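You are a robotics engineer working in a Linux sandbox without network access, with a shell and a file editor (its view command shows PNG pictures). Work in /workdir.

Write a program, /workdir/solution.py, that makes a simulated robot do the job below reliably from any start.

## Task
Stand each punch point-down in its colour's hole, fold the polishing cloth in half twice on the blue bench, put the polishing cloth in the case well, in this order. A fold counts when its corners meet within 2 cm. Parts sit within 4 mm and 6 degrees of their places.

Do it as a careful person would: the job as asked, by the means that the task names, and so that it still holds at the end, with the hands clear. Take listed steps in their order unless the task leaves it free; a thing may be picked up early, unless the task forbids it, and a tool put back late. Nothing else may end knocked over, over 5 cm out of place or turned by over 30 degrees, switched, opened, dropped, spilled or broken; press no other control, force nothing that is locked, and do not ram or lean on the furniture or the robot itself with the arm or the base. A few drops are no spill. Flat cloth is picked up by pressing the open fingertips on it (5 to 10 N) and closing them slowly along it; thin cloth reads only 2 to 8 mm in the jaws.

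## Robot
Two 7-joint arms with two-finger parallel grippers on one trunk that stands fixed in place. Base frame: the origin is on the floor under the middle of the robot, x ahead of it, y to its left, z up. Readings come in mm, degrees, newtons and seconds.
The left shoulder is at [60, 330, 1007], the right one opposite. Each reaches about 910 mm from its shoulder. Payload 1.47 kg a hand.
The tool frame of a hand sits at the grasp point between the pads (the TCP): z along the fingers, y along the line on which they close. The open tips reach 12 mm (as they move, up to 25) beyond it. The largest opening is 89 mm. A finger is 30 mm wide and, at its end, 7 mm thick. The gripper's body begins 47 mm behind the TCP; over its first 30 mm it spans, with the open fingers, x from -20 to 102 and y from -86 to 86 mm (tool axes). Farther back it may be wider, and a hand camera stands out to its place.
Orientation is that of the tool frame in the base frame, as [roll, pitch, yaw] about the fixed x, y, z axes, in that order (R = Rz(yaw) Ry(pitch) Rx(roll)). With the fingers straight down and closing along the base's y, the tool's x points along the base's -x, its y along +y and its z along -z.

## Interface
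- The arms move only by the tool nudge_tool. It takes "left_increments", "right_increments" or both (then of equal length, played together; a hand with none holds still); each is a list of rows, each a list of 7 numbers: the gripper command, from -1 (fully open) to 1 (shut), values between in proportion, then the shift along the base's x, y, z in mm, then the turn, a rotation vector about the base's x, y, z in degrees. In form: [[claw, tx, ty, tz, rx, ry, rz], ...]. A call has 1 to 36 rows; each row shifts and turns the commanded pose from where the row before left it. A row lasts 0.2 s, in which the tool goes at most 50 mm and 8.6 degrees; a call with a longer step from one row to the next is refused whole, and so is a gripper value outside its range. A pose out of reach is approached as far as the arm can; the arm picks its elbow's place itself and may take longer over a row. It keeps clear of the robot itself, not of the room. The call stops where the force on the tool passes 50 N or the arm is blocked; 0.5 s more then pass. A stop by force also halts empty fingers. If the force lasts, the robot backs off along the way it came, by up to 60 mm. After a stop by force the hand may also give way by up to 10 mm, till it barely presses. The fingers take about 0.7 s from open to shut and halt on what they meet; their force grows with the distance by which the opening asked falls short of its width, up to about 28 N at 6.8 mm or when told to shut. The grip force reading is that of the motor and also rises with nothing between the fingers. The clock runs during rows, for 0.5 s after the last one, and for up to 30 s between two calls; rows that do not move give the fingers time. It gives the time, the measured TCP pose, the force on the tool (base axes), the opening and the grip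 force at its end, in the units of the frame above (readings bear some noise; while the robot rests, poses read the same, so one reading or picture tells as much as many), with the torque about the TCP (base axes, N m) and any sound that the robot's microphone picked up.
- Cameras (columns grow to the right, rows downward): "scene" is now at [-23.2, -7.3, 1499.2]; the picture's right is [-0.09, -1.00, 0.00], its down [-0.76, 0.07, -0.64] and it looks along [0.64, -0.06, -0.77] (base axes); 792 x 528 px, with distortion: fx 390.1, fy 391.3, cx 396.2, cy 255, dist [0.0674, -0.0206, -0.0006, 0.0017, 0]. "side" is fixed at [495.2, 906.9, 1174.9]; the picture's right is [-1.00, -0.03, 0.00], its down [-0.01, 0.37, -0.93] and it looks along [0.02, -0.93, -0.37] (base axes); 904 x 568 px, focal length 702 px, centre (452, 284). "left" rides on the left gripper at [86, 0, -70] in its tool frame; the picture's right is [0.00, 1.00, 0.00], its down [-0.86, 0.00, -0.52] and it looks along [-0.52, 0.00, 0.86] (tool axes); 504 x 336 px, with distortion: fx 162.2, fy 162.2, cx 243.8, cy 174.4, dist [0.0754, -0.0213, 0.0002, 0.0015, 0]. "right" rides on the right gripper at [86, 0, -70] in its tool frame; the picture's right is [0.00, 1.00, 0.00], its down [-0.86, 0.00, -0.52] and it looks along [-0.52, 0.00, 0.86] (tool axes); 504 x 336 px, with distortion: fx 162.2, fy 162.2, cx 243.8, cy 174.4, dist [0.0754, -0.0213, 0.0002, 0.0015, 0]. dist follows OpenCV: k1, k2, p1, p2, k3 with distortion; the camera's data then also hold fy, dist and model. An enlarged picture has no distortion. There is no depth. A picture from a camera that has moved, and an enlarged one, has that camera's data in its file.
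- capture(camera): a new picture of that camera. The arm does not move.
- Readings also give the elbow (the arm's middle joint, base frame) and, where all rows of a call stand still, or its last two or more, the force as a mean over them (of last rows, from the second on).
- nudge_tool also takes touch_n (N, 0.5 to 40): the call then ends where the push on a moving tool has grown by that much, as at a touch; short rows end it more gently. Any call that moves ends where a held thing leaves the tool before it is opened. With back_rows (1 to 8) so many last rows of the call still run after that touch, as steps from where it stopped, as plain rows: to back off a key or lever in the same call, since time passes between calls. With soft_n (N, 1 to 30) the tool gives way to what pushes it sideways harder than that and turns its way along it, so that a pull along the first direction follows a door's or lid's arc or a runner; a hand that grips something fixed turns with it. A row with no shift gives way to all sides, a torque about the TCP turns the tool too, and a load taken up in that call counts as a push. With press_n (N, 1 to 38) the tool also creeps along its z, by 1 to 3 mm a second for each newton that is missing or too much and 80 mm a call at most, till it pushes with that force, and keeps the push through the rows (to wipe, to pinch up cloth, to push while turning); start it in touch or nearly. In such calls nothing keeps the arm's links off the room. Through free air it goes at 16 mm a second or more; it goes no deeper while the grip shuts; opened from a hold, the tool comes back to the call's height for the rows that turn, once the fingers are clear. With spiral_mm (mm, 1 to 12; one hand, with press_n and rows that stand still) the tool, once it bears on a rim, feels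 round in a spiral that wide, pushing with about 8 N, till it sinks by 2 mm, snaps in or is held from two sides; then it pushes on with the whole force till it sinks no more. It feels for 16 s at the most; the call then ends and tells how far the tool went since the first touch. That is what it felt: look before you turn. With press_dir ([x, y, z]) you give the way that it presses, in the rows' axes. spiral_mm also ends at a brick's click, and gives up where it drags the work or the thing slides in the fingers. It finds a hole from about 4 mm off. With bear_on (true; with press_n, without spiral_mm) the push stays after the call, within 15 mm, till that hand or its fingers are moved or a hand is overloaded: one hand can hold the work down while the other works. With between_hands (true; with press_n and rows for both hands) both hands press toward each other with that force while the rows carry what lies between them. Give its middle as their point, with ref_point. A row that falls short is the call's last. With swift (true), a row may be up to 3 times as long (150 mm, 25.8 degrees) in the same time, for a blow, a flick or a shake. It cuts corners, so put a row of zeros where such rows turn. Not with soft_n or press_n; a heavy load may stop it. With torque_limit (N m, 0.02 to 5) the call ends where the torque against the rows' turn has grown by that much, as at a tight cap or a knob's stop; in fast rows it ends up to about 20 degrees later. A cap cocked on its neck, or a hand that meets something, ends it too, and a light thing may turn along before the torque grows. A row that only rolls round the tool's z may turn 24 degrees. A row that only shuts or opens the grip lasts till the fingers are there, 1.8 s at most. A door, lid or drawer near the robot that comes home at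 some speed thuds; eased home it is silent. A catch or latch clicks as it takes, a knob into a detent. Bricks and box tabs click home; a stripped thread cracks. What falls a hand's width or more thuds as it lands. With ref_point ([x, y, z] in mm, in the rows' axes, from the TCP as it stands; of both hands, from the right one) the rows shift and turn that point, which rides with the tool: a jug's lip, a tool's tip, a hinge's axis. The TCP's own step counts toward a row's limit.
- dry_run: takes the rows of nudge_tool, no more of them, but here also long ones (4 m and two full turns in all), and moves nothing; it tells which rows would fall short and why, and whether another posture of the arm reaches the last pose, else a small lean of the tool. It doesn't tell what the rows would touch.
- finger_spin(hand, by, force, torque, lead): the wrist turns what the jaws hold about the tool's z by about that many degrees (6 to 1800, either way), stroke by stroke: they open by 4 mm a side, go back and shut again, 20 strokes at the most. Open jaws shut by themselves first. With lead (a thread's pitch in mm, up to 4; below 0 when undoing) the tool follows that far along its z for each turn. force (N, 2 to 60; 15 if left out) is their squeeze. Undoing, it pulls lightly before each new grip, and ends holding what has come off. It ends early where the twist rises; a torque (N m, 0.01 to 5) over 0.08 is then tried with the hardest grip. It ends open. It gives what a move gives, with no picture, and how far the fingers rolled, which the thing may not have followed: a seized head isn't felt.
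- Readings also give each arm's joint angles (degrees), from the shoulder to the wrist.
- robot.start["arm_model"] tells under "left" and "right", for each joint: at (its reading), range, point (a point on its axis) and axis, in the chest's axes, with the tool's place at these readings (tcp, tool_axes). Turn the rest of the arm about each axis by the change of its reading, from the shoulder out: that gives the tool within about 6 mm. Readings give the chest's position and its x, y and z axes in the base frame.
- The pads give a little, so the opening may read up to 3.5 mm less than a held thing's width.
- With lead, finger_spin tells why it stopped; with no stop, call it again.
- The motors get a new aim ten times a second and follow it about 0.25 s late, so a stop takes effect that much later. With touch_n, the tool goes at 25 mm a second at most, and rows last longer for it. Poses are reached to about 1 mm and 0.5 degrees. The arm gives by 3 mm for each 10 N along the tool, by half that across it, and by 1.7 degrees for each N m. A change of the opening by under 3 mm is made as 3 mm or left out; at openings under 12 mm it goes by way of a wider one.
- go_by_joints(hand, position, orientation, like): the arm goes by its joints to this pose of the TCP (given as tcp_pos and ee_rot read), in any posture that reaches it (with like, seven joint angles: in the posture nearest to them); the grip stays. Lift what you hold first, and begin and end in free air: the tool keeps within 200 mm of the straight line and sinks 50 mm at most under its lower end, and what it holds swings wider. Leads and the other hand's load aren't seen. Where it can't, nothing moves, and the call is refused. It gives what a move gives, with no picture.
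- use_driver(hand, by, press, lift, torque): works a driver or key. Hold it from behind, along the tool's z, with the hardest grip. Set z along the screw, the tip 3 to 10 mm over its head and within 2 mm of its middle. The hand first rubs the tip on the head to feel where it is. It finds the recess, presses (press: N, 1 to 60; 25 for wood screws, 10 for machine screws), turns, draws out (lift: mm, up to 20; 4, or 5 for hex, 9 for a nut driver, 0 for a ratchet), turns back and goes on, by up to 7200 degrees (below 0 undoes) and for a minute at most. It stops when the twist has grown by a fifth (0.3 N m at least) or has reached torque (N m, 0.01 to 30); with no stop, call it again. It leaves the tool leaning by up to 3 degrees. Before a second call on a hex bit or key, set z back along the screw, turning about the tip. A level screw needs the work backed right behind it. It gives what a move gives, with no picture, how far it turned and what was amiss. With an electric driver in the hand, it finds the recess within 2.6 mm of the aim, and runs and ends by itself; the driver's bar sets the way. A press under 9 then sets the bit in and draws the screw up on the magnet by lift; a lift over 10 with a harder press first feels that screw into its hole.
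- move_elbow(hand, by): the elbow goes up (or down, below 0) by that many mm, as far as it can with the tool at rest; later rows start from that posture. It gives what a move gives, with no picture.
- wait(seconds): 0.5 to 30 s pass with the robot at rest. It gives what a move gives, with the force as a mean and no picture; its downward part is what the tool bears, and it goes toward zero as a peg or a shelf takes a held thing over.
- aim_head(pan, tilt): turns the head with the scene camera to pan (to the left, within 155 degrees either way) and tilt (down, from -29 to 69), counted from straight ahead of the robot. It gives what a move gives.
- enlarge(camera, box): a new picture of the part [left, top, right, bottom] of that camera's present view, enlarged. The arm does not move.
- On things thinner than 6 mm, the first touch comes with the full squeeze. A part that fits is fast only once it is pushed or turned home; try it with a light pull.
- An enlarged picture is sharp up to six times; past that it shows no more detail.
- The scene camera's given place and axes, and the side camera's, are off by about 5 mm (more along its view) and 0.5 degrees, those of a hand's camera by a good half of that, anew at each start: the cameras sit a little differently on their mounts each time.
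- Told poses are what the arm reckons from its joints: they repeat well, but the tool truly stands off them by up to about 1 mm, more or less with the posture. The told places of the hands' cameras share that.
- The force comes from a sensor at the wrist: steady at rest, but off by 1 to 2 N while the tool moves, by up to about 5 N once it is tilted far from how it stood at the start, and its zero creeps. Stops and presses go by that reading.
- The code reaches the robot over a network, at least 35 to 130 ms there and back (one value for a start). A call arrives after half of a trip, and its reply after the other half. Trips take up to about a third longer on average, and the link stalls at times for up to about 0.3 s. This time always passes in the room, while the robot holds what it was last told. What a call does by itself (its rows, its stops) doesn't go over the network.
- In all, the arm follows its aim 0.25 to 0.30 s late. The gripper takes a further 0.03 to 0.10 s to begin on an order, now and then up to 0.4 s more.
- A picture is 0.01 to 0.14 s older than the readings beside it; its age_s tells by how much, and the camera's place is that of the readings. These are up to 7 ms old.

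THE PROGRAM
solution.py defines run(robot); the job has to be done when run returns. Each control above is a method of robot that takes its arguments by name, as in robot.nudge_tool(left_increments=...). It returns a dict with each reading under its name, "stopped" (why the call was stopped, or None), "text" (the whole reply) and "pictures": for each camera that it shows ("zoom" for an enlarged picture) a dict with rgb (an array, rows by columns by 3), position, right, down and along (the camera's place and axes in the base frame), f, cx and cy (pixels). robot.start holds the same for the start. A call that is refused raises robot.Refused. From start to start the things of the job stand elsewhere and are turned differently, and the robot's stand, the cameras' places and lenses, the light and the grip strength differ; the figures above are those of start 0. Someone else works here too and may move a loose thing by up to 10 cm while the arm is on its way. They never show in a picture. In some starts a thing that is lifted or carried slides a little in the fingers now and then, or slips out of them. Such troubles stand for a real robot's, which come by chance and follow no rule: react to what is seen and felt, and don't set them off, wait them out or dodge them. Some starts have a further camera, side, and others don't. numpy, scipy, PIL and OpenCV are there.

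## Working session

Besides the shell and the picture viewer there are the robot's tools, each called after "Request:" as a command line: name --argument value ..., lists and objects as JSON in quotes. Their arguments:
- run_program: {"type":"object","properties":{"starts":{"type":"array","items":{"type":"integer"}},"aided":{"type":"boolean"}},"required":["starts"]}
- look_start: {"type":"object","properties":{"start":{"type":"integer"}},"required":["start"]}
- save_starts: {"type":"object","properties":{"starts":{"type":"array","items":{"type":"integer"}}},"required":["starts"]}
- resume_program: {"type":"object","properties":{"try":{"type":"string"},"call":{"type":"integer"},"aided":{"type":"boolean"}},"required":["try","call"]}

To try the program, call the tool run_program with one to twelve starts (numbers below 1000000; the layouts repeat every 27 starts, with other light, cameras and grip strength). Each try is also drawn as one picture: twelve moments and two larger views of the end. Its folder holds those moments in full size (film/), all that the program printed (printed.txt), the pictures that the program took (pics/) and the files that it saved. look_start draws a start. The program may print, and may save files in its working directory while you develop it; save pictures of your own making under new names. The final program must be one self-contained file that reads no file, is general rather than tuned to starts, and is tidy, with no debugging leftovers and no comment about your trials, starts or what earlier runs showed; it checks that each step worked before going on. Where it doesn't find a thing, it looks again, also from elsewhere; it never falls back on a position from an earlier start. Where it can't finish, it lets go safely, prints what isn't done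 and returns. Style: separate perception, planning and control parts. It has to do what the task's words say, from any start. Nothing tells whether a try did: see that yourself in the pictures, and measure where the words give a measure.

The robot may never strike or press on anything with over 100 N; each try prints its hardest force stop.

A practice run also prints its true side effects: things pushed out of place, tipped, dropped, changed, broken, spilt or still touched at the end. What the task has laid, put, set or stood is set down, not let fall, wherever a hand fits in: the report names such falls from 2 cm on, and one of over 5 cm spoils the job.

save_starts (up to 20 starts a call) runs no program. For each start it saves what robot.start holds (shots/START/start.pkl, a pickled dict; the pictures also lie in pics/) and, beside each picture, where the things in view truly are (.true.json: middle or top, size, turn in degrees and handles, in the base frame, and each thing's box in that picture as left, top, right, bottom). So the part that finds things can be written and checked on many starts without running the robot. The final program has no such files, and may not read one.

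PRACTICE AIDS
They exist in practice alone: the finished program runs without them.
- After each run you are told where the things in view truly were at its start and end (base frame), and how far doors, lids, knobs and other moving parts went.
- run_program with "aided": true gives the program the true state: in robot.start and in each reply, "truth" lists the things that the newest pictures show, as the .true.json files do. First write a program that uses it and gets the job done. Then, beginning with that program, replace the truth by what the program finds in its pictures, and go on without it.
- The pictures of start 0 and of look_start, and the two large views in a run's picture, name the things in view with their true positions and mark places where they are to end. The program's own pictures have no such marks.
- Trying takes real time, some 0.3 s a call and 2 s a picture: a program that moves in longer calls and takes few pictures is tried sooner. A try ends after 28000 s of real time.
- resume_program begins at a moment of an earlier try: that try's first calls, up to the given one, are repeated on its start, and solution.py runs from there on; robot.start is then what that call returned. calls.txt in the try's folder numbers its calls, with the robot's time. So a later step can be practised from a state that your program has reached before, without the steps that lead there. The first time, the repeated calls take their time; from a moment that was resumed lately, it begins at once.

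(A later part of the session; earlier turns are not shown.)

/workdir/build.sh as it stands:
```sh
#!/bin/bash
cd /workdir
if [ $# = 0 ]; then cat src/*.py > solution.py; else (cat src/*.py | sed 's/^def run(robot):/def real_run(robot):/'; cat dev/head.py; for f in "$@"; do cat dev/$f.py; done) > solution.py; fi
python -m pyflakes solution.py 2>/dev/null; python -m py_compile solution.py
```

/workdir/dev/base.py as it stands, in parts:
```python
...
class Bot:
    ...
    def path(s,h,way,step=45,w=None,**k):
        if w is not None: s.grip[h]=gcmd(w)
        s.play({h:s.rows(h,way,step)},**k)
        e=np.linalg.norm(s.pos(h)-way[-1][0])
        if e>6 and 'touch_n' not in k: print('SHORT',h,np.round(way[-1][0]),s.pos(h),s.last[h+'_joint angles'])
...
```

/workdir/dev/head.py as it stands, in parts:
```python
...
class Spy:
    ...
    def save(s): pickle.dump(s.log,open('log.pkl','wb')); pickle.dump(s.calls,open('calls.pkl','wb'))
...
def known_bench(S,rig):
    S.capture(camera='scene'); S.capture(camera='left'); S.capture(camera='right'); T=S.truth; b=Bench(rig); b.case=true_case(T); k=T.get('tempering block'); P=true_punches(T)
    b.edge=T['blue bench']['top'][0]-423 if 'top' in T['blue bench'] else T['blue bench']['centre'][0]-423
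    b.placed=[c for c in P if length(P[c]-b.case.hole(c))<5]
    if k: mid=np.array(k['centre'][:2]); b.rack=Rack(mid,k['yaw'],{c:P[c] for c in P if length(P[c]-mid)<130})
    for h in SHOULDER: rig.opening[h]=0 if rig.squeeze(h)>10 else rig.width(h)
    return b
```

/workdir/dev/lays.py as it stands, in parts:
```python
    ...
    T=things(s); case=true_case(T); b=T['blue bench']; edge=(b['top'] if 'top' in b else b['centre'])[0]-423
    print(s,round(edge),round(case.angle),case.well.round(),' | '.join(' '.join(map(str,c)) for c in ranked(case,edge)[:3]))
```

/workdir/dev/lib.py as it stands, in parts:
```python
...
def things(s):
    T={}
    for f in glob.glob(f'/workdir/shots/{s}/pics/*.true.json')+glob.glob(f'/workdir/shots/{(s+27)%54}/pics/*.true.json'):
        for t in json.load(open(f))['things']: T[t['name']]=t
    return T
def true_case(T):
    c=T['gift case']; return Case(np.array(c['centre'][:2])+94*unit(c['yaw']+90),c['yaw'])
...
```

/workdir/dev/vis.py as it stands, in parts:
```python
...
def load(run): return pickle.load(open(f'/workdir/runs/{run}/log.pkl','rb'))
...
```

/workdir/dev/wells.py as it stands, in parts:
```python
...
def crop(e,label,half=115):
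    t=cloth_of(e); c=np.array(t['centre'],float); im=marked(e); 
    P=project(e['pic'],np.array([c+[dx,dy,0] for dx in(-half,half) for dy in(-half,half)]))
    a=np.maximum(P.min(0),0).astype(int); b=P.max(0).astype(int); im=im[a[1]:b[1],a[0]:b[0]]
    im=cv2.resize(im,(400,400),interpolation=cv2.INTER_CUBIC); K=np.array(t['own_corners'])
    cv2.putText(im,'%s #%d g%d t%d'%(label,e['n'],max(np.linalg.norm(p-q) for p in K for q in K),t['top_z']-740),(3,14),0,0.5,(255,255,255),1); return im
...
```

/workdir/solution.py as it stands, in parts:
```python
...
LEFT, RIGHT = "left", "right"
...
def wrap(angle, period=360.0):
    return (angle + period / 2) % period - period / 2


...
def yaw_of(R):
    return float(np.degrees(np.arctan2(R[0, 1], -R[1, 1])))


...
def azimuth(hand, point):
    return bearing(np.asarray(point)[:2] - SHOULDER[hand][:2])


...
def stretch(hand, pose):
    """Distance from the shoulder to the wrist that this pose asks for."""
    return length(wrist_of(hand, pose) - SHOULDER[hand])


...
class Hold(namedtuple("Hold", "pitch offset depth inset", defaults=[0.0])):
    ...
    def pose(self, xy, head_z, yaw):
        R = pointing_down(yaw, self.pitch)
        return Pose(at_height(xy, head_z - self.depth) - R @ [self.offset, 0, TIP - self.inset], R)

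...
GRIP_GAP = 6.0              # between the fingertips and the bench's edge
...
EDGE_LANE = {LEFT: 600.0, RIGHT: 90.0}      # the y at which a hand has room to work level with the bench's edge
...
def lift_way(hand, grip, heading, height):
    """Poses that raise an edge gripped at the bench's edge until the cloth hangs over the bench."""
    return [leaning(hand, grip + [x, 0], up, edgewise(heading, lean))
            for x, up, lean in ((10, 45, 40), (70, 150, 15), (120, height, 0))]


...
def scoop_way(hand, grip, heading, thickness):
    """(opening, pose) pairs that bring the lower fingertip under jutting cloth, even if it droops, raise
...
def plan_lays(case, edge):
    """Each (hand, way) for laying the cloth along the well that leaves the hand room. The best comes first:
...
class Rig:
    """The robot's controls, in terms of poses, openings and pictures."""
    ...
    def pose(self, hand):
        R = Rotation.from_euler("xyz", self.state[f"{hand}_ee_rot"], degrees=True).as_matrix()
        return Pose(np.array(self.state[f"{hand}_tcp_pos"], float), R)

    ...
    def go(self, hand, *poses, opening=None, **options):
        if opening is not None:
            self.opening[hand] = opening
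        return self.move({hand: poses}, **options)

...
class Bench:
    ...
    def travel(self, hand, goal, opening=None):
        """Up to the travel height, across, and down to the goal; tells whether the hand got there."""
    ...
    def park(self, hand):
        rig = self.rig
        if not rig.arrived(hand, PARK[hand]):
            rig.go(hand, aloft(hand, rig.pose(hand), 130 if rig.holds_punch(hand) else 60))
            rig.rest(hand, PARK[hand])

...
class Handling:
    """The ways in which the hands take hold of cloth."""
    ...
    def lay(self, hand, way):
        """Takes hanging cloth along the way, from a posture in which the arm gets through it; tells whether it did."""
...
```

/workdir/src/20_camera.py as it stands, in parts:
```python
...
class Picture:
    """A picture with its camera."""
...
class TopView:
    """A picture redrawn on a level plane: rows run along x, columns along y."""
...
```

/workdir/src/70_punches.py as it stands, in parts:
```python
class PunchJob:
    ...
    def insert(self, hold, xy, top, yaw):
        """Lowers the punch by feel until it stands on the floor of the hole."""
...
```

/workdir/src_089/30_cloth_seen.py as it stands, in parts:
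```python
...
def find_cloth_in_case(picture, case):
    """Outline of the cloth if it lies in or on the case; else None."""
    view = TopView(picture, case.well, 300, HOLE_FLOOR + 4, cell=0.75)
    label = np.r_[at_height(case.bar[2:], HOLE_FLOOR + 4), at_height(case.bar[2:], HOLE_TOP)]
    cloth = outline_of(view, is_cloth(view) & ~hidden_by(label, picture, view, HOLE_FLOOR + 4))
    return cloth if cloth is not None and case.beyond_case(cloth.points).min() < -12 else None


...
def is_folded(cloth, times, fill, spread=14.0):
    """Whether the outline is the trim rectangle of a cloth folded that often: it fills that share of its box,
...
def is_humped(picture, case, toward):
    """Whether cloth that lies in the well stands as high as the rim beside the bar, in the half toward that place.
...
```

View /workdir/v/a.png

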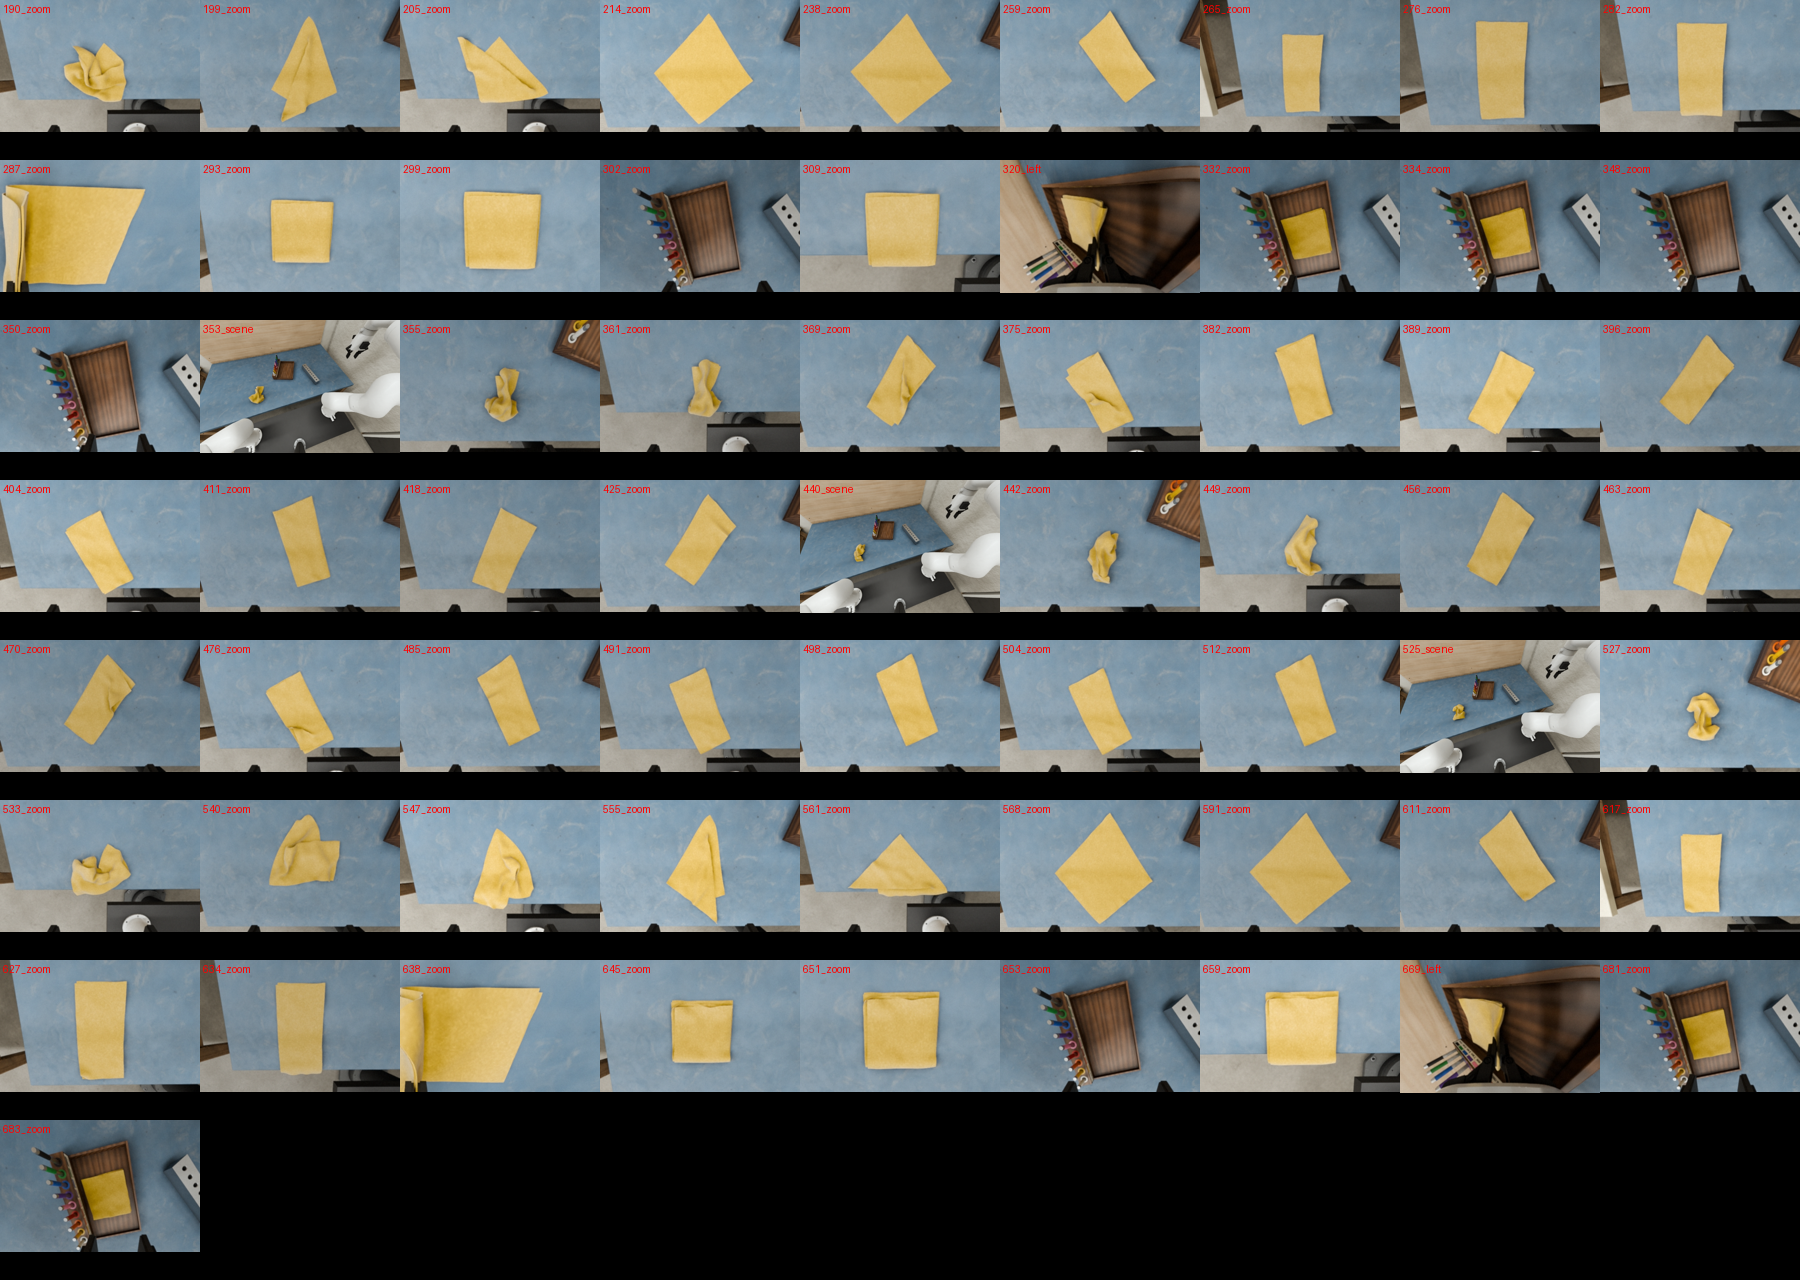

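```bash
cd /workdir && cp solution.py /workdir/dev/final_089.py.txt && for d in runs/089_*; do echo $d $(stat -c %y $d/pics/000_scene.png | cut -c12-19) $(stat -c %y $d/film.png | cut -c12-19) $(ls $d/pics | grep -c -E '[0-9]+_(left|right).png'); done
cat > dev/y1.py <<'E'
def trial(S):
    global SHOW
    rig=Rig(S); b=known_bench(S,rig); H=Handling(rig)
    b.park(LEFT); b.park(RIGHT)
    lays=plan_lays(b.case,b.edge); hand,way=lays[0]
    print('edge',b.edge,hand,[(p.p.round().tolist(),round(stretch(hand,p)),round(wrap(yaw_of(p.R)-azimuth(hand,p.p)))) for p in way])
    grip=np.array([b.edge-GRIP_GAP,EDGE_LANE[hand]])
    ap=scoop_way(hand,grip,0,8)
    b.travel(hand,ap[0][1]); rig.go(hand,*[p for _,p in ap[:3]],opening=ap[0][0],step=35); rig.go(hand,ap[-1][1],opening=0)
    rig.go(hand,*lift_way(hand,grip,0,290),step=30)
    def J(t): print(t,S.n,rig.pose(hand).p.round(),S.last[hand+'_joint angles'],S.last['stopped'],[l for l in S.last['text'].split('\n') if 'reach' in l or 'short' in l])
    J('lifted')
    old=S.r.dry_run
    class R2:
        Refused=S.Refused
        def __getattr__(s,n):
            def f(**k):
                try: r=getattr(S,n)(**k)
                except S.Refused as e: print(n,'REFUSED',e); raise
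                if n=='dry_run': print('DRY',r['text'][:600])
                else: J(n)
                return r
            return f
    rig.robot=R2(); H.holds=lambda h:True
    print('laid',H.lay(hand,way)); print(way[-1].p)
E
./build.sh y1
```

```text
runs/089_start329 00:00:00 00:00:00 5
runs/089_start330 00:00:00 00:00:00 5
runs/089_start331 00:00:00 00:00:00 5
runs/089_start332 00:00:00 00:00:00 5
runs/089_start333 00:00:00 00:00:00 5
runs/089_start334 00:00:00 00:00:00 5
runs/089_start335 00:00:00 00:00:00 6
runs/089_start337 00:00:00 00:00:00 5
runs/089_start339 00:00:00 00:00:00 5
runs/089_start345 00:00:00 00:00:00 5
runs/089_start347 00:00:00 00:00:00 5
runs/089_start349 00:00:00 00:00:00 5
```

Request:
run_program --starts '[329]' --aided true

```text
start 329: the program ran to its end; ended at 32 s after 17 calls; force stops 0; side effects: ps block tipped; picture: runs/090_start329/film.png
truly, at the start (base frame, mm): gift case middle [673.0, -53.0, 771.0], turned -103.0 degrees; white grip punch middle [599.0, -333.0, 802.0], turned -103.0 degrees; yellow grip punch middle [478.0, -305.0, 804.0], turned -103.0 degrees; orange grip punch middle [659.0, -347.0, 806.0], turned -103.0 degrees; red grip punch middle [539.0, -319.0, 808.0], turned -103.0 degrees; pink grip punch middle [690.0, -354.0, 810.0], turned -103.0 degrees; purple grip punch middle [448.0, -298.0, 812.0], turned -103.0 degrees; blue grip punch middle [569.0, -326.0, 814.0], turned -103.0 degrees; green grip punch middle [629.0, -340.0, 816.0], turned -103.0 degrees; black grip punch middle [508.0, -312.0, 818.0], turned -103.0 degrees; polishing cloth middle [555.0, 295.0, 756.0], its own corners [[577.0, 334.0, 741.0], [636.0, 249.0, 757.0], [625.0, 195.0, 741.0],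 [484.0, 318.0, 742.0]], 35% lying open; blue bench top [805.0, 100.0, 740.0], turned -90.0 degrees; case well top [655.0, -49.0, 746.0], turned -103.0 degrees
truly, at the end (base frame, mm): gift case middle [673.0, -53.0, 771.0], turned -103.0 degrees; white grip punch middle [579.0, -419.0, 764.0], turned 81.0 degrees; yellow grip punch middle [458.0, -390.0, 764.0], turned 76.0 degrees; orange grip punch middle [639.0, -435.0, 764.0], turned 75.0 degrees; red grip punch middle [518.0, -409.0, 764.0], turned 74.0 degrees; pink grip punch middle [668.0, -446.0, 764.0], turned 75.0 degrees; purple grip punch middle [426.0, -392.0, 764.0], turned 70.0 degrees; blue grip punch middle [545.0, -425.0, 764.0], turned 134.0 degrees; green grip punch middle [606.0, -439.0, 764.0], turned 88.0 degrees; black grip punch middle [485.0, -413.0, 764.0], turned 46.0 degrees; polishing cloth middle [555.0, 295.0, 756.0], its own corners [[577.0, 334.0, 741.0], [636.0, 249.0, 757.0], [625.0, 195.0, 741.0], [484.0, 318.0, 742.0]], 35% lying open; blue bench top [805.0, 100.0, 740.0], turned -90.0 degrees; case well top [655.0, -49.0, 746.0], turned -103.0 degrees; tempering block middle [556.0, -379.0, 765.0], turned -13.0 degrees
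edge 382.0 right [([682.0, 72.0, 1048.0], 589, 134), ([686.0, 89.0, 959.0], 559, 133), ([686.0, 88.0, 901.0], 551, 133), ([675.0, 40.0, 895.0], 525, 136), ([669.0, 15.0, 869.0], 514, 137), ([663.0, -11.0, 833.0], 507, 139), ([651.0, -66.0, 798.0], 490, 143), ([644.0, -94.0, 785.0], 481, 145), ([639.0, -116.0, 778.0], 474, 147)]
lifted 11 [ 496.   89. 1055.] [-117.1, -30.5, 150.3, 64.6, 14.4, 88.4, -53.8] None []
DRY right hand would fall short: row 10, 11, 12 (row 10: joint 2, 7 at its end (1 is at the shoulder); short by 30.0 mm and 3.0 degrees; another posture of the arm reaches the last pose)
DRY right hand would fall short: row 13, 14, 15 (row 13: joint 2, 7 at its end (1 is at the shoulder); short by 30.0 mm and 3.0 degrees; another posture of the arm reaches the last pose)
#13 21 by joints 0
go_by_joints 14 [ 496.   89. 1055.] [-13.5, 86.3, 113.3, 67.7, -78.4, 71.4, -112.4] None []
nudge_tool 15 [ 682.   72. 1048.] [-13.7, 86.5, 113.1, 68.1, -78.6, 70.8, -112.5] None []
STOPPED 16 27.4 stopped in row 6 (right hand): the arm was blocked (forearm on something outside); the commanded pose is now the measured one
nudge_tool 16 [ 683.   72. 1047.] [-19.4, 95.5, 104.8, 78.3, -78.6, 52.7, -114.7] stopped in row 6 (right hand): the arm was blocked (forearm on something outside); the commanded pose is now the measured one []
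nudge_tool 17 [685.  88. 971.] [-53.0, 99.4, 84.2, 103.2, -77.7, 49.9, -125.0] None []
laid True
[ 639.02647306 -115.69269414  777.57862064]
sim 32.0 real 50 calls 17
```

```bash
cd /workdir && sed -i 's/ranked(case,edge)\[:3\]/ranked(case,edge)[:4]/' dev/lays.py && python dev/lays.py; cat dev/ik.py | head -60; cat dev/lib.py
```

```text
0 332 -21 [577.  37.] 3 l 0 180 162 sw-83 sk0 up0 fr8 | 21 l 180 0 162 sw-84 sk4 up33 fr17 | 48 l 0 0 162 sw99 sk0 up0 fr0 | 72 l 180 180 162 sw99 sk4 up33 fr0
1 332 -178 [699. -45.] 9 l 180 0 155 sw130 sk5 up0 fr8 | 9 r 180 0 162 sw71 sk0 up0 fr8 | 60 l 180 180 155 sw-61 sk5 up0 fr0 | 60 r 180 180 162 sw-114 sk0 up0 fr0
2 332 60 [649. -36.] 12 r 0 180 162 sw-62 sk0 up0 fr8 | 53 l 180 0 162 sw-14 sk11 up0 fr1 | 57 r 0 0 162 sw127 sk0 up0 fr0 | 69 l 0 180 162 sw21 sk16 up1 fr0
3 382 76 [658. -77.] 9 l 180 0 162 sw22 sk9 up0 fr8 | 12 r 0 180 162 sw-45 sk0 up0 fr8 | 57 r 0 0 162 sw148 sk0 up0 fr0 | 92 r 180 0 162 sw-54 sk24 up20 fr0
4 332 172 [710. -26.] 10 r 180 0 162 sw62 sk0 up0 fr8 | 11 l 180 0 148 sw113 sk2 up0 fr8 | 61 r 180 180 162 sw-126 sk0 up0 fr0 | 62 l 180 180 148 sw-71 sk2 up0 fr0
5 382 -103 [654. -49.] 9 r 180 0 162 sw146 sk0 up0 fr8 | 43 l 180 180 162 sw44 sk33 up13 fr21 | 46 r 0 0 162 sw-56 sk26 up23 fr22 | 51 l 0 0 162 sw28 sk3 up0 fr0
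6 332 170 [693. 103.] 0 l 180 0 162 sw100 sk0 up0 fr8 | 32 l 0 0 162 sw-83 sk7 up50 fr12 | 35 l 0 180 162 sw98 sk7 up50 fr40 | 51 l 180 180 162 sw-81 sk0 up0 fr0
7 332 66 [713.   1.] 17 r 0 180 162 sw-54 sk5 up0 fr8 | 62 r 0 0 162 sw135 sk5 up0 fr0 | 71 l 180 0 162 sw-22 sk22 up0 fr0 | 81 l 0 180 162 sw30 sk28 up3 fr0
8 432 92 [705. -79.] 14 r 0 180 162 sw-29 sk0 up0 fr8 | 95 r 180 0 162 sw-43 sk30 up12 fr0 | 98 r 180 180 162 sw153 sk30 up12 fr0 | 359 r 0 0 162 sw166 sk0 up0 fr-50
9 382 104 [726. -86.] 48 r 0 180 162 sw10 sk11 up0 fr3 | 85 r 180 0 162 sw-30 sk25 up4 fr0 | 369 r 0 0 162 sw-179 sk11 up0 fr-50 | 388 r 180 180 162 sw164 sk25 up4 fr-50
10 332 33 [ 746. -119.] 12 r 0 180 162 sw-76 sk0 up0 fr8 | 57 r 0 0 162 sw107 sk0 up0 fr0 | 389 l 0 0 162 sw-169 sk46 up-9 fr-50 | 392 l 0 180 162 sw51 sk46 up-9 fr-50
11 232 -19 [676. -63.] 8 l 0 180 155 sw-77 sk1 up0 fr8 | 53 l 0 0 155 sw104 sk1 up0 fr0 | 100 r 0 180 162 sw-136 sk0 up0 fr8 | 139 r 180 0 162 sw-127 sk25 up32 fr8
12 382 85 [718.  46.] 8 l 180 0 162 sw22 sk7 up0 fr8 | 40 r 0 180 141 sw-36 sk15 up0 fr8 | 90 l 0 0 162 sw-149 sk35 up13 fr0 | 93 l 0 180 162 sw44 sk35 up13 fr0
13 332 -153 [609.  -5.] 0 l 180 0 162 sw153 sk0 up0 fr8 | 31 l 0 0 162 sw-50 sk23 up16 fr13 | 42 r 180 0 162 sw87 sk0 up0 fr8 | 51 l 180 180 162 sw-41 sk0 up0 fr0
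14 282 -47 [ 610. -103.] 3 l 0 180 162 sw-99 sk0 up0 fr8 | 34 l 180 0 162 sw-97 sk6 up54 fr35 | 37 l 180 180 162 sw84 sk6 up54 fr12 | 48 l 0 0 162 sw82 sk0 up0 fr0
15 332 172 [597.  21.] 0 l 180 0 162 sw114 sk0 up0 fr8 | 30 l 0 0 162 sw-75 sk12 up35 fr13 | 32 r 180 0 162 sw55 sk0 up0 fr8 | 33 l 0 180 162 sw111 sk12 up35 fr32
16 382 -169 [693. -30.] 4 l 180 0 162 sw135 sk4 up0 fr8 | 9 r 180 0 162 sw78 sk0 up0 fr8 | 55 l 180 180 162 sw-53 sk4 up0 fr0 | 60 r 180 180 162 sw-105 sk0 up0 fr0
17 332 45 [ 754. -141.] 13 r 0 180 162 sw-64 sk1 up0 fr8 | 58 r 0 0 162 sw122 sk1 up0 fr0 | 399 l 0 0 162 sw-145 sk54 up-5 fr-50 | 402 l 0 180 162 sw51 sk54 up-5 fr-50
18 332 162 [667.  75.] 0 l 180 0 162 sw95 sk0 up0 fr8 | 15 r 180 0 162 sw43 sk6 up0 fr8 | 27 l 0 0 162 sw-86 sk3 up47 fr8 | 30 l 0 180 162 sw94 sk3 up47 fr35
19 282 8 [574.  64.] 3 l 0 180 162 sw-61 sk0 up0 fr8 | 48 l 0 0 162 sw129 sk0 up0 fr0 | 59 r 0 180 162 sw-122 sk0 up0 fr8 | 71 l 180 0 162 sw-65 sk13 up20 fr0
20 332 179 [682. 118.] 0 l 180 0 162 sw109 sk0 up0 fr8 | 33 l 0 0 162 sw-78 sk11 up43 fr17 | 36 l 0 180 162 sw106 sk11 up43 fr37 | 51 l 180 180 162 sw-75 sk0 up0 fr0
21 332 134 [630.  -9.] 0 l 180 0 162 sw77 sk0 up0 fr8 | 46 r 180 0 162 sw25 sk0 up0 fr8 | 51 l 180 180 162 sw-106 sk0 up0 fr0 | 68 l 0 180 162 sw79 sk10 up46 fr2
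22 332 169 [616. -40.] 0 l 180 0 162 sw115 sk0 up0 fr8 | 9 r 180 0 162 sw58 sk0 up0 fr8 | 37 l 0 0 162 sw-74 sk15 up44 fr21 | 40 l 0 180 162 sw110 sk15 up44 fr31
23 332 48 [674. -75.] 12 r 0 180 162 sw-68 sk0 up0 fr8 | 57 r 0 0 162 sw118 sk0 up0 fr0 | 71 l 0 180 162 sw17 sk20 up-1 fr0 | 88 l 180 0 162 sw-39 sk35 up7 fr0
24 332 -24 [ 602. -132.] 3 l 0 180 162 sw-76 sk0 up0 fr8 | 12 r 0 180 162 sw-139 sk0 up0 fr8 | 30 r 180 0 162 sw-145 sk13 up15 fr9 | 45 r 180 180 162 sw58 sk13 up15 fr6
25 332 171 [709. -88.] 9 r 180 0 162 sw65 sk0 up0 fr8 | 60 r 180 180 162 sw-122 sk0 up0 fr0 | 101 r 0 0 162 sw-115 sk21 up45 fr0 | 104 r 0 180 162 sw71 sk21 up45 fr0
26 332 -125 [622. -26.] 9 r 180 0 162 sw119 sk0 up0 fr8 | 43 r 0 0 162 sw-72 sk15 up36 fr18 | 46 r 0 180 162 sw115 sk15 up36 fr28 | 55 l 180 180 162 sw-14 sk3 up0 fr0
import sys; sys.path.insert(0,'dev')
exec(open('dev/lays.py').read().split('for s in range')[0])
st=pickle.load(open('shots/0/start.pkl','rb')); AM=st['arm_model']
C=np.array([0,0,1007.])
def fk(hand,q):
    m=AM[hand]; R=np.eye(3); t=np.zeros(3); pts=[]
    for p,ax,at,a in zip(m['point'],m['axis'],m['at'],q):
        p=np.array(p,float); pts.append(R@p+t+C)
        r=Rotation.from_rotvec(np.array(ax)*(a-at),degrees=True).as_matrix()
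        t=R@(p-r@p)+t; R=R@r
    return Pose(R@np.array(m['tcp'])+t+C,R@np.array(m['tool_axes']).T),pts
def ik(hand,pose,swivel,q0):
    def res(q):
        P,pts=fk(hand,q); w=pts[4]-pts[0]; w/=length(w); e=pts[3]-pts[0]; e-=w*(e@w); up=np.array([0,0,1.])-w*w[2]; up/=length(up); s=np.cross(up,w)
        return np.r_[P.p-pose.p,5*Rotation.from_matrix(P.R@pose.R.T).as_rotvec(degrees=True),wrap(np.degrees(np.arctan2(e@s,e@up))-swivel)]
    r=optimize.least_squares(res,q0); return r.x,r.cost,fk(hand,r.x)[1][3]
if __name__=='__main__':
    T=things(5); case=true_case(T)
    way=lay_way(RIGHT,case,180,0,162)
    for sw in (-60,-40,-20,0,20,40,60,90):
        q=np.array([20,20,10,70,0,90,-150.]); out=[]
        for p in way:
            q,c,e=ik(RIGHT,p,sw,q); out.append(round(q[6]))
        print(sw,out,q.round(),round(c,2),e.round())
import glob,json,pickle
_src=''.join(open(f).read() for f in sorted(glob.glob('/workdir/src/*.py')))
exec(compile(_src,'SRC','exec'))
def things(s):
    T={}
    for f in glob.glob(f'/workdir/shots/{s}/pics/*.true.json')+glob.glob(f'/workdir/shots/{(s+27)%54}/pics/*.true.json'):
        for t in json.load(open(f))['things']: T[t['name']]=t
    return T
def true_case(T):
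    c=T['gift case']; return Case(np.array(c['centre'][:2])+94*unit(c['yaw']+90),c['yaw'])
def true_punches(T): return {c:np.array(T[c+' grip punch']['centre'][:2]) for c in COLOURS if c+' grip punch' in T}
```

```bash
cd /workdir && cat src/20_camera.py | sed -n 1,70p; cat runs/089_start329/pics/665_zoom.json | head -c 800; for d in runs/089_*; do echo $d $(ls $d/pics | grep png | sort -n | tail -9 | tr '\n' ' '); done
```

```text
# ----------------------------------------------------------------------------------------------
# Perception: pictures in, places out
# ----------------------------------------------------------------------------------------------

class Picture:
    """A picture with its camera."""

    def __init__(self, data):
        self.rgb = np.asarray(data["rgb"], np.float32)
        self.position = np.array(data["position"], float)
        self.axes = np.array([data["right"], data["down"], data["along"]], float)
        self.focal = np.array([data["f"], data.get("fy") or data["f"]], float)
        self.centre = np.array([data["cx"], data["cy"]], float)
        self.dist = data.get("dist")
        self.size = np.array(self.rgb.shape[1::-1])

    def project(self, points):
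        local = (np.asarray(points, float) - self.position) @ self.axes.T
        depth = np.maximum(local[..., 2], 1e-3)
        x, y = local[..., 0] / depth, local[..., 1] / depth
        if self.dist is not None:
            k1, k2, p1, p2, k3 = self.dist
            r = np.minimum(x * x + y * y, 4.0)
            gain = 1 + k1 * r + k2 * r ** 2 + k3 * r ** 3
            x, y = (x * gain + 2 * p1 * x * y + p2 * (r + 2 * x * x),
                    y * gain + p1 * (r + 2 * y * y) + 2 * p2 * x * y)
        return np.stack([x, y], -1) * self.focal + self.centre

    def meet(self, seen_at, other):
        """Where the rays to these points end on their level if the camera truly stands like `other`."""
        rays = (seen_at - self.position) @ self.axes.T @ other.axes
        return other.position + rays * ((seen_at[..., 2] - other.position[2]) / rays[..., 2])[..., None]

    def frame(self, points):
        """The smallest box of the picture's shape that holds the points."""
        uv = self.project(points)
        low, high = uv.min(0), uv.max(0)
        half = self.size / 2 * np.clip(((high - low) / self.size).max(), 1 / 6, 1)
        middle = np.clip((low + high) / 2, half, self.size - half)
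        return [*(middle - half), *(middle + half)]

    def shifted(self, error):
        """The same picture, its camera moved (mm) and turned (degrees) along its own axes."""
        other = copy(self)
        other.position = self.position + error[:3] @ self.axes
        other.axes = self.axes @ Rotation.from_rotvec(error[3:] @ self.axes, degrees=True).as_matrix().T
        return other

    def sample(self, points):
        """Colours at a grid of points in space; black outside the picture."""
        uv = np.clip(self.project(points), -9, 9999).astype(np.float32)
        return cv2.remap(self.rgb, uv[..., 0], uv[..., 1], cv2.INTER_LINEAR)


class TopView:
    """A picture redrawn on a level plane: rows run along x, columns along y."""

    def __init__(self, picture, centre, half, z, cell=1.0):
        count = int(2 * half / cell)
        self.cell = cell
        self.origin = np.asarray(centre, float)[:2] - (count - 1) * cell / 2
        self.xy = self.origin + cell * np.stack(np.indices((count, count)), -1)
        self.rgb = picture.sample(at_height(self.xy, z))

    def inside(self, points):
        """Mask of the convex patch that the points span."""
        cells = np.int32(np.round((points - self.origin) / self.cell))[:, ::-1]
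        return cv2.fillConvexPoly(np.zeros(self.rgb.shape[:2], np.uint8), cv2.convexHull(cells.copy()), 1) > 0

    def contour(self, mask):
{"position": [633.3, -46.1, 1124.1], "right": [-0.5257, -0.8507, -0.0015], "down": [-0.816, 0.5038, 0.2835], "along": [-0.2404, 0.1502, -0.959], "f": 224.2, "cx": 269.3, "cy": 228.7, "age_s": 0.1}runs/089_start329 967_zoom.png 973_zoom.png 979_zoom.png 992_scene.png 994_zoom.png 1001_zoom.png 1009_zoom.png 1016_zoom.png 1023_zoom.png
runs/089_start330 280_zoom.png 285_zoom.png 291_zoom.png 297_zoom.png 300_zoom.png 306_zoom.png 317_left.png 322_zoom.png 324_zoom.png
runs/089_start331 269_zoom.png 275_zoom.png 282_zoom.png 284_zoom.png 290_zoom.png 297_zoom.png 310_right.png 315_zoom.png 317_zoom.png
runs/089_start332 289_zoom.png 295_zoom.png 301_zoom.png 304_zoom.png 310_zoom.png 316_zoom.png 330_right.png 342_zoom.png 344_zoom.png
runs/089_start333 300_zoom.png 306_zoom.png 312_zoom.png 314_zoom.png 321_zoom.png 327_zoom.png 340_right.png 352_zoom.png 354_zoom.png
runs/089_start334 288_zoom.png 294_zoom.png 300_zoom.png 302_zoom.png 309_zoom.png 315_zoom.png 328_right.png 340_zoom.png 342_zoom.png
runs/089_start335 634_zoom.png 638_zoom.png 645_zoom.png 651_zoom.png 653_zoom.png 659_zoom.png 669_left.png 681_zoom.png 683_zoom.png
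runs/089_start337 273_zoom.png 277_zoom.png 284_zoom.png 290_zoom.png 292_zoom.png 299_zoom.png 310_left.png 315_zoom.png 317_zoom.png
runs/089_start339 303_zoom.png 308_zoom.png 314_zoom.png 320_zoom.png 323_zoom.png 329_zoom.png 340_left.png 345_zoom.png 347_zoom.png
runs/089_start345 280_zoom.png 284_zoom.png 291_zoom.png 297_zoom.png 299_zoom.png 306_zoom.png 317_left.png 328_zoom.png 330_zoom.png
runs/089_start347 282_zoom.png 289_zoom.png 295_zoom.png 297_zoom.png 304_zoom.png 310_zoom.png 323_right.png 335_zoom.png 337_zoom.png
runs/089_start349 282_zoom.png 288_zoom.png 295_zoom.png 297_zoom.png 303_zoom.png 310_zoom.png 323_right.png 328_zoom.png 330_zoom.png
```

```bash
cd /workdir && cat > dev/y2.py <<'E'
import sys,os; sys.path.insert(0,'dev')
exec(open('dev/lib.py').read())
from PIL import Image,ImageDraw
def note(*a): print('   ',*[x.round(1) if isinstance(x,np.ndarray) else x for x in a],end='')
def pic(f):
    d=json.load(open(f[:-4]+'.json')); d['rgb']=np.array(Image.open(f).convert('RGB')); return Picture(d)
L=[(329,'652_left',665),(335,'320_left',334),(335,'669_left',683),(332,'330_right',344),(333,'340_right',354),(334,'328_right',342),(345,'317_left',330),(347,'323_right',337),(330,'317_left',324),(331,'310_right',317),(337,'310_left',317),(349,'323_right',330),(339,'340_left',347)]
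im=Image.new('RGB',(1800,1500))
for i,(s,h,w) in enumerate(L):
    T=things(s%27); case=true_case(T); edge=T['blue bench'].get('top',T['blue bench'].get('centre'))[0]-423
    hand=h.split('_')[1]; way=[w_ for h_,w_ in plan_lays(case,edge) if h_==hand][0]
    P=pic(f'runs/089_start{s}/pics/{h}.png'); print(s,h,end=''); is_humped(P,case,way[2].p)
    W=pic(f'runs/089_start{s}/pics/{w}_zoom.png'); c=find_cloth_in_case(W,case); print(is_folded(c,2,.943,19))
    x,y=(i%3)*600,(i//3)*300
    a=Image.fromarray(P.rgb.astype(np.uint8)).crop((100,20,420,320)); ImageDraw.Draw(a).text((3,3),f'{s} {h}',fill=(255,0,0)); im.paste(a,(x,y))
    v=TopView(W,case.well,120,750,cell=240/280); b=Image.fromarray(v.rgb.astype(np.uint8)[::-1,::-1]); im.paste(b,(x+320,y))
im.save('v/a.png')
E
python dev/y2.py
```

```text
329 652_left    hump 497    folded? [ 8.1 12.8] 0.941False
335 320_left    hump 2214    folded? [12.1 13.2] 0.942False
335 669_left    hump 2265    folded? [ 7.1 10. ] 0.967True
332 330_right    hump 154    folded? [8.  8.2] 0.957True
333 340_right    hump 1051    folded? [6.4 9.7] 0.968True
334 328_right    hump 1826    folded? [5.5 7.2] 0.960True
345 317_left    hump 46    folded? [5.6 9.8] 0.974True
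347 323_right    hump 1447    folded? [8.9 9.9] 0.960True
330 317_left    hump 0    folded? [5.8 6. ] 0.974True
331 310_right    hump 8    folded? [ 7.2 10. ] 0.943True
337 310_left    hump 0    folded? [6.1 7.4] 0.964True
349 323_right    hump 158    folded? [5.  5.9] 0.977True
339 340_left    hump 0    folded? [7.2 7.7] 0.956True
```

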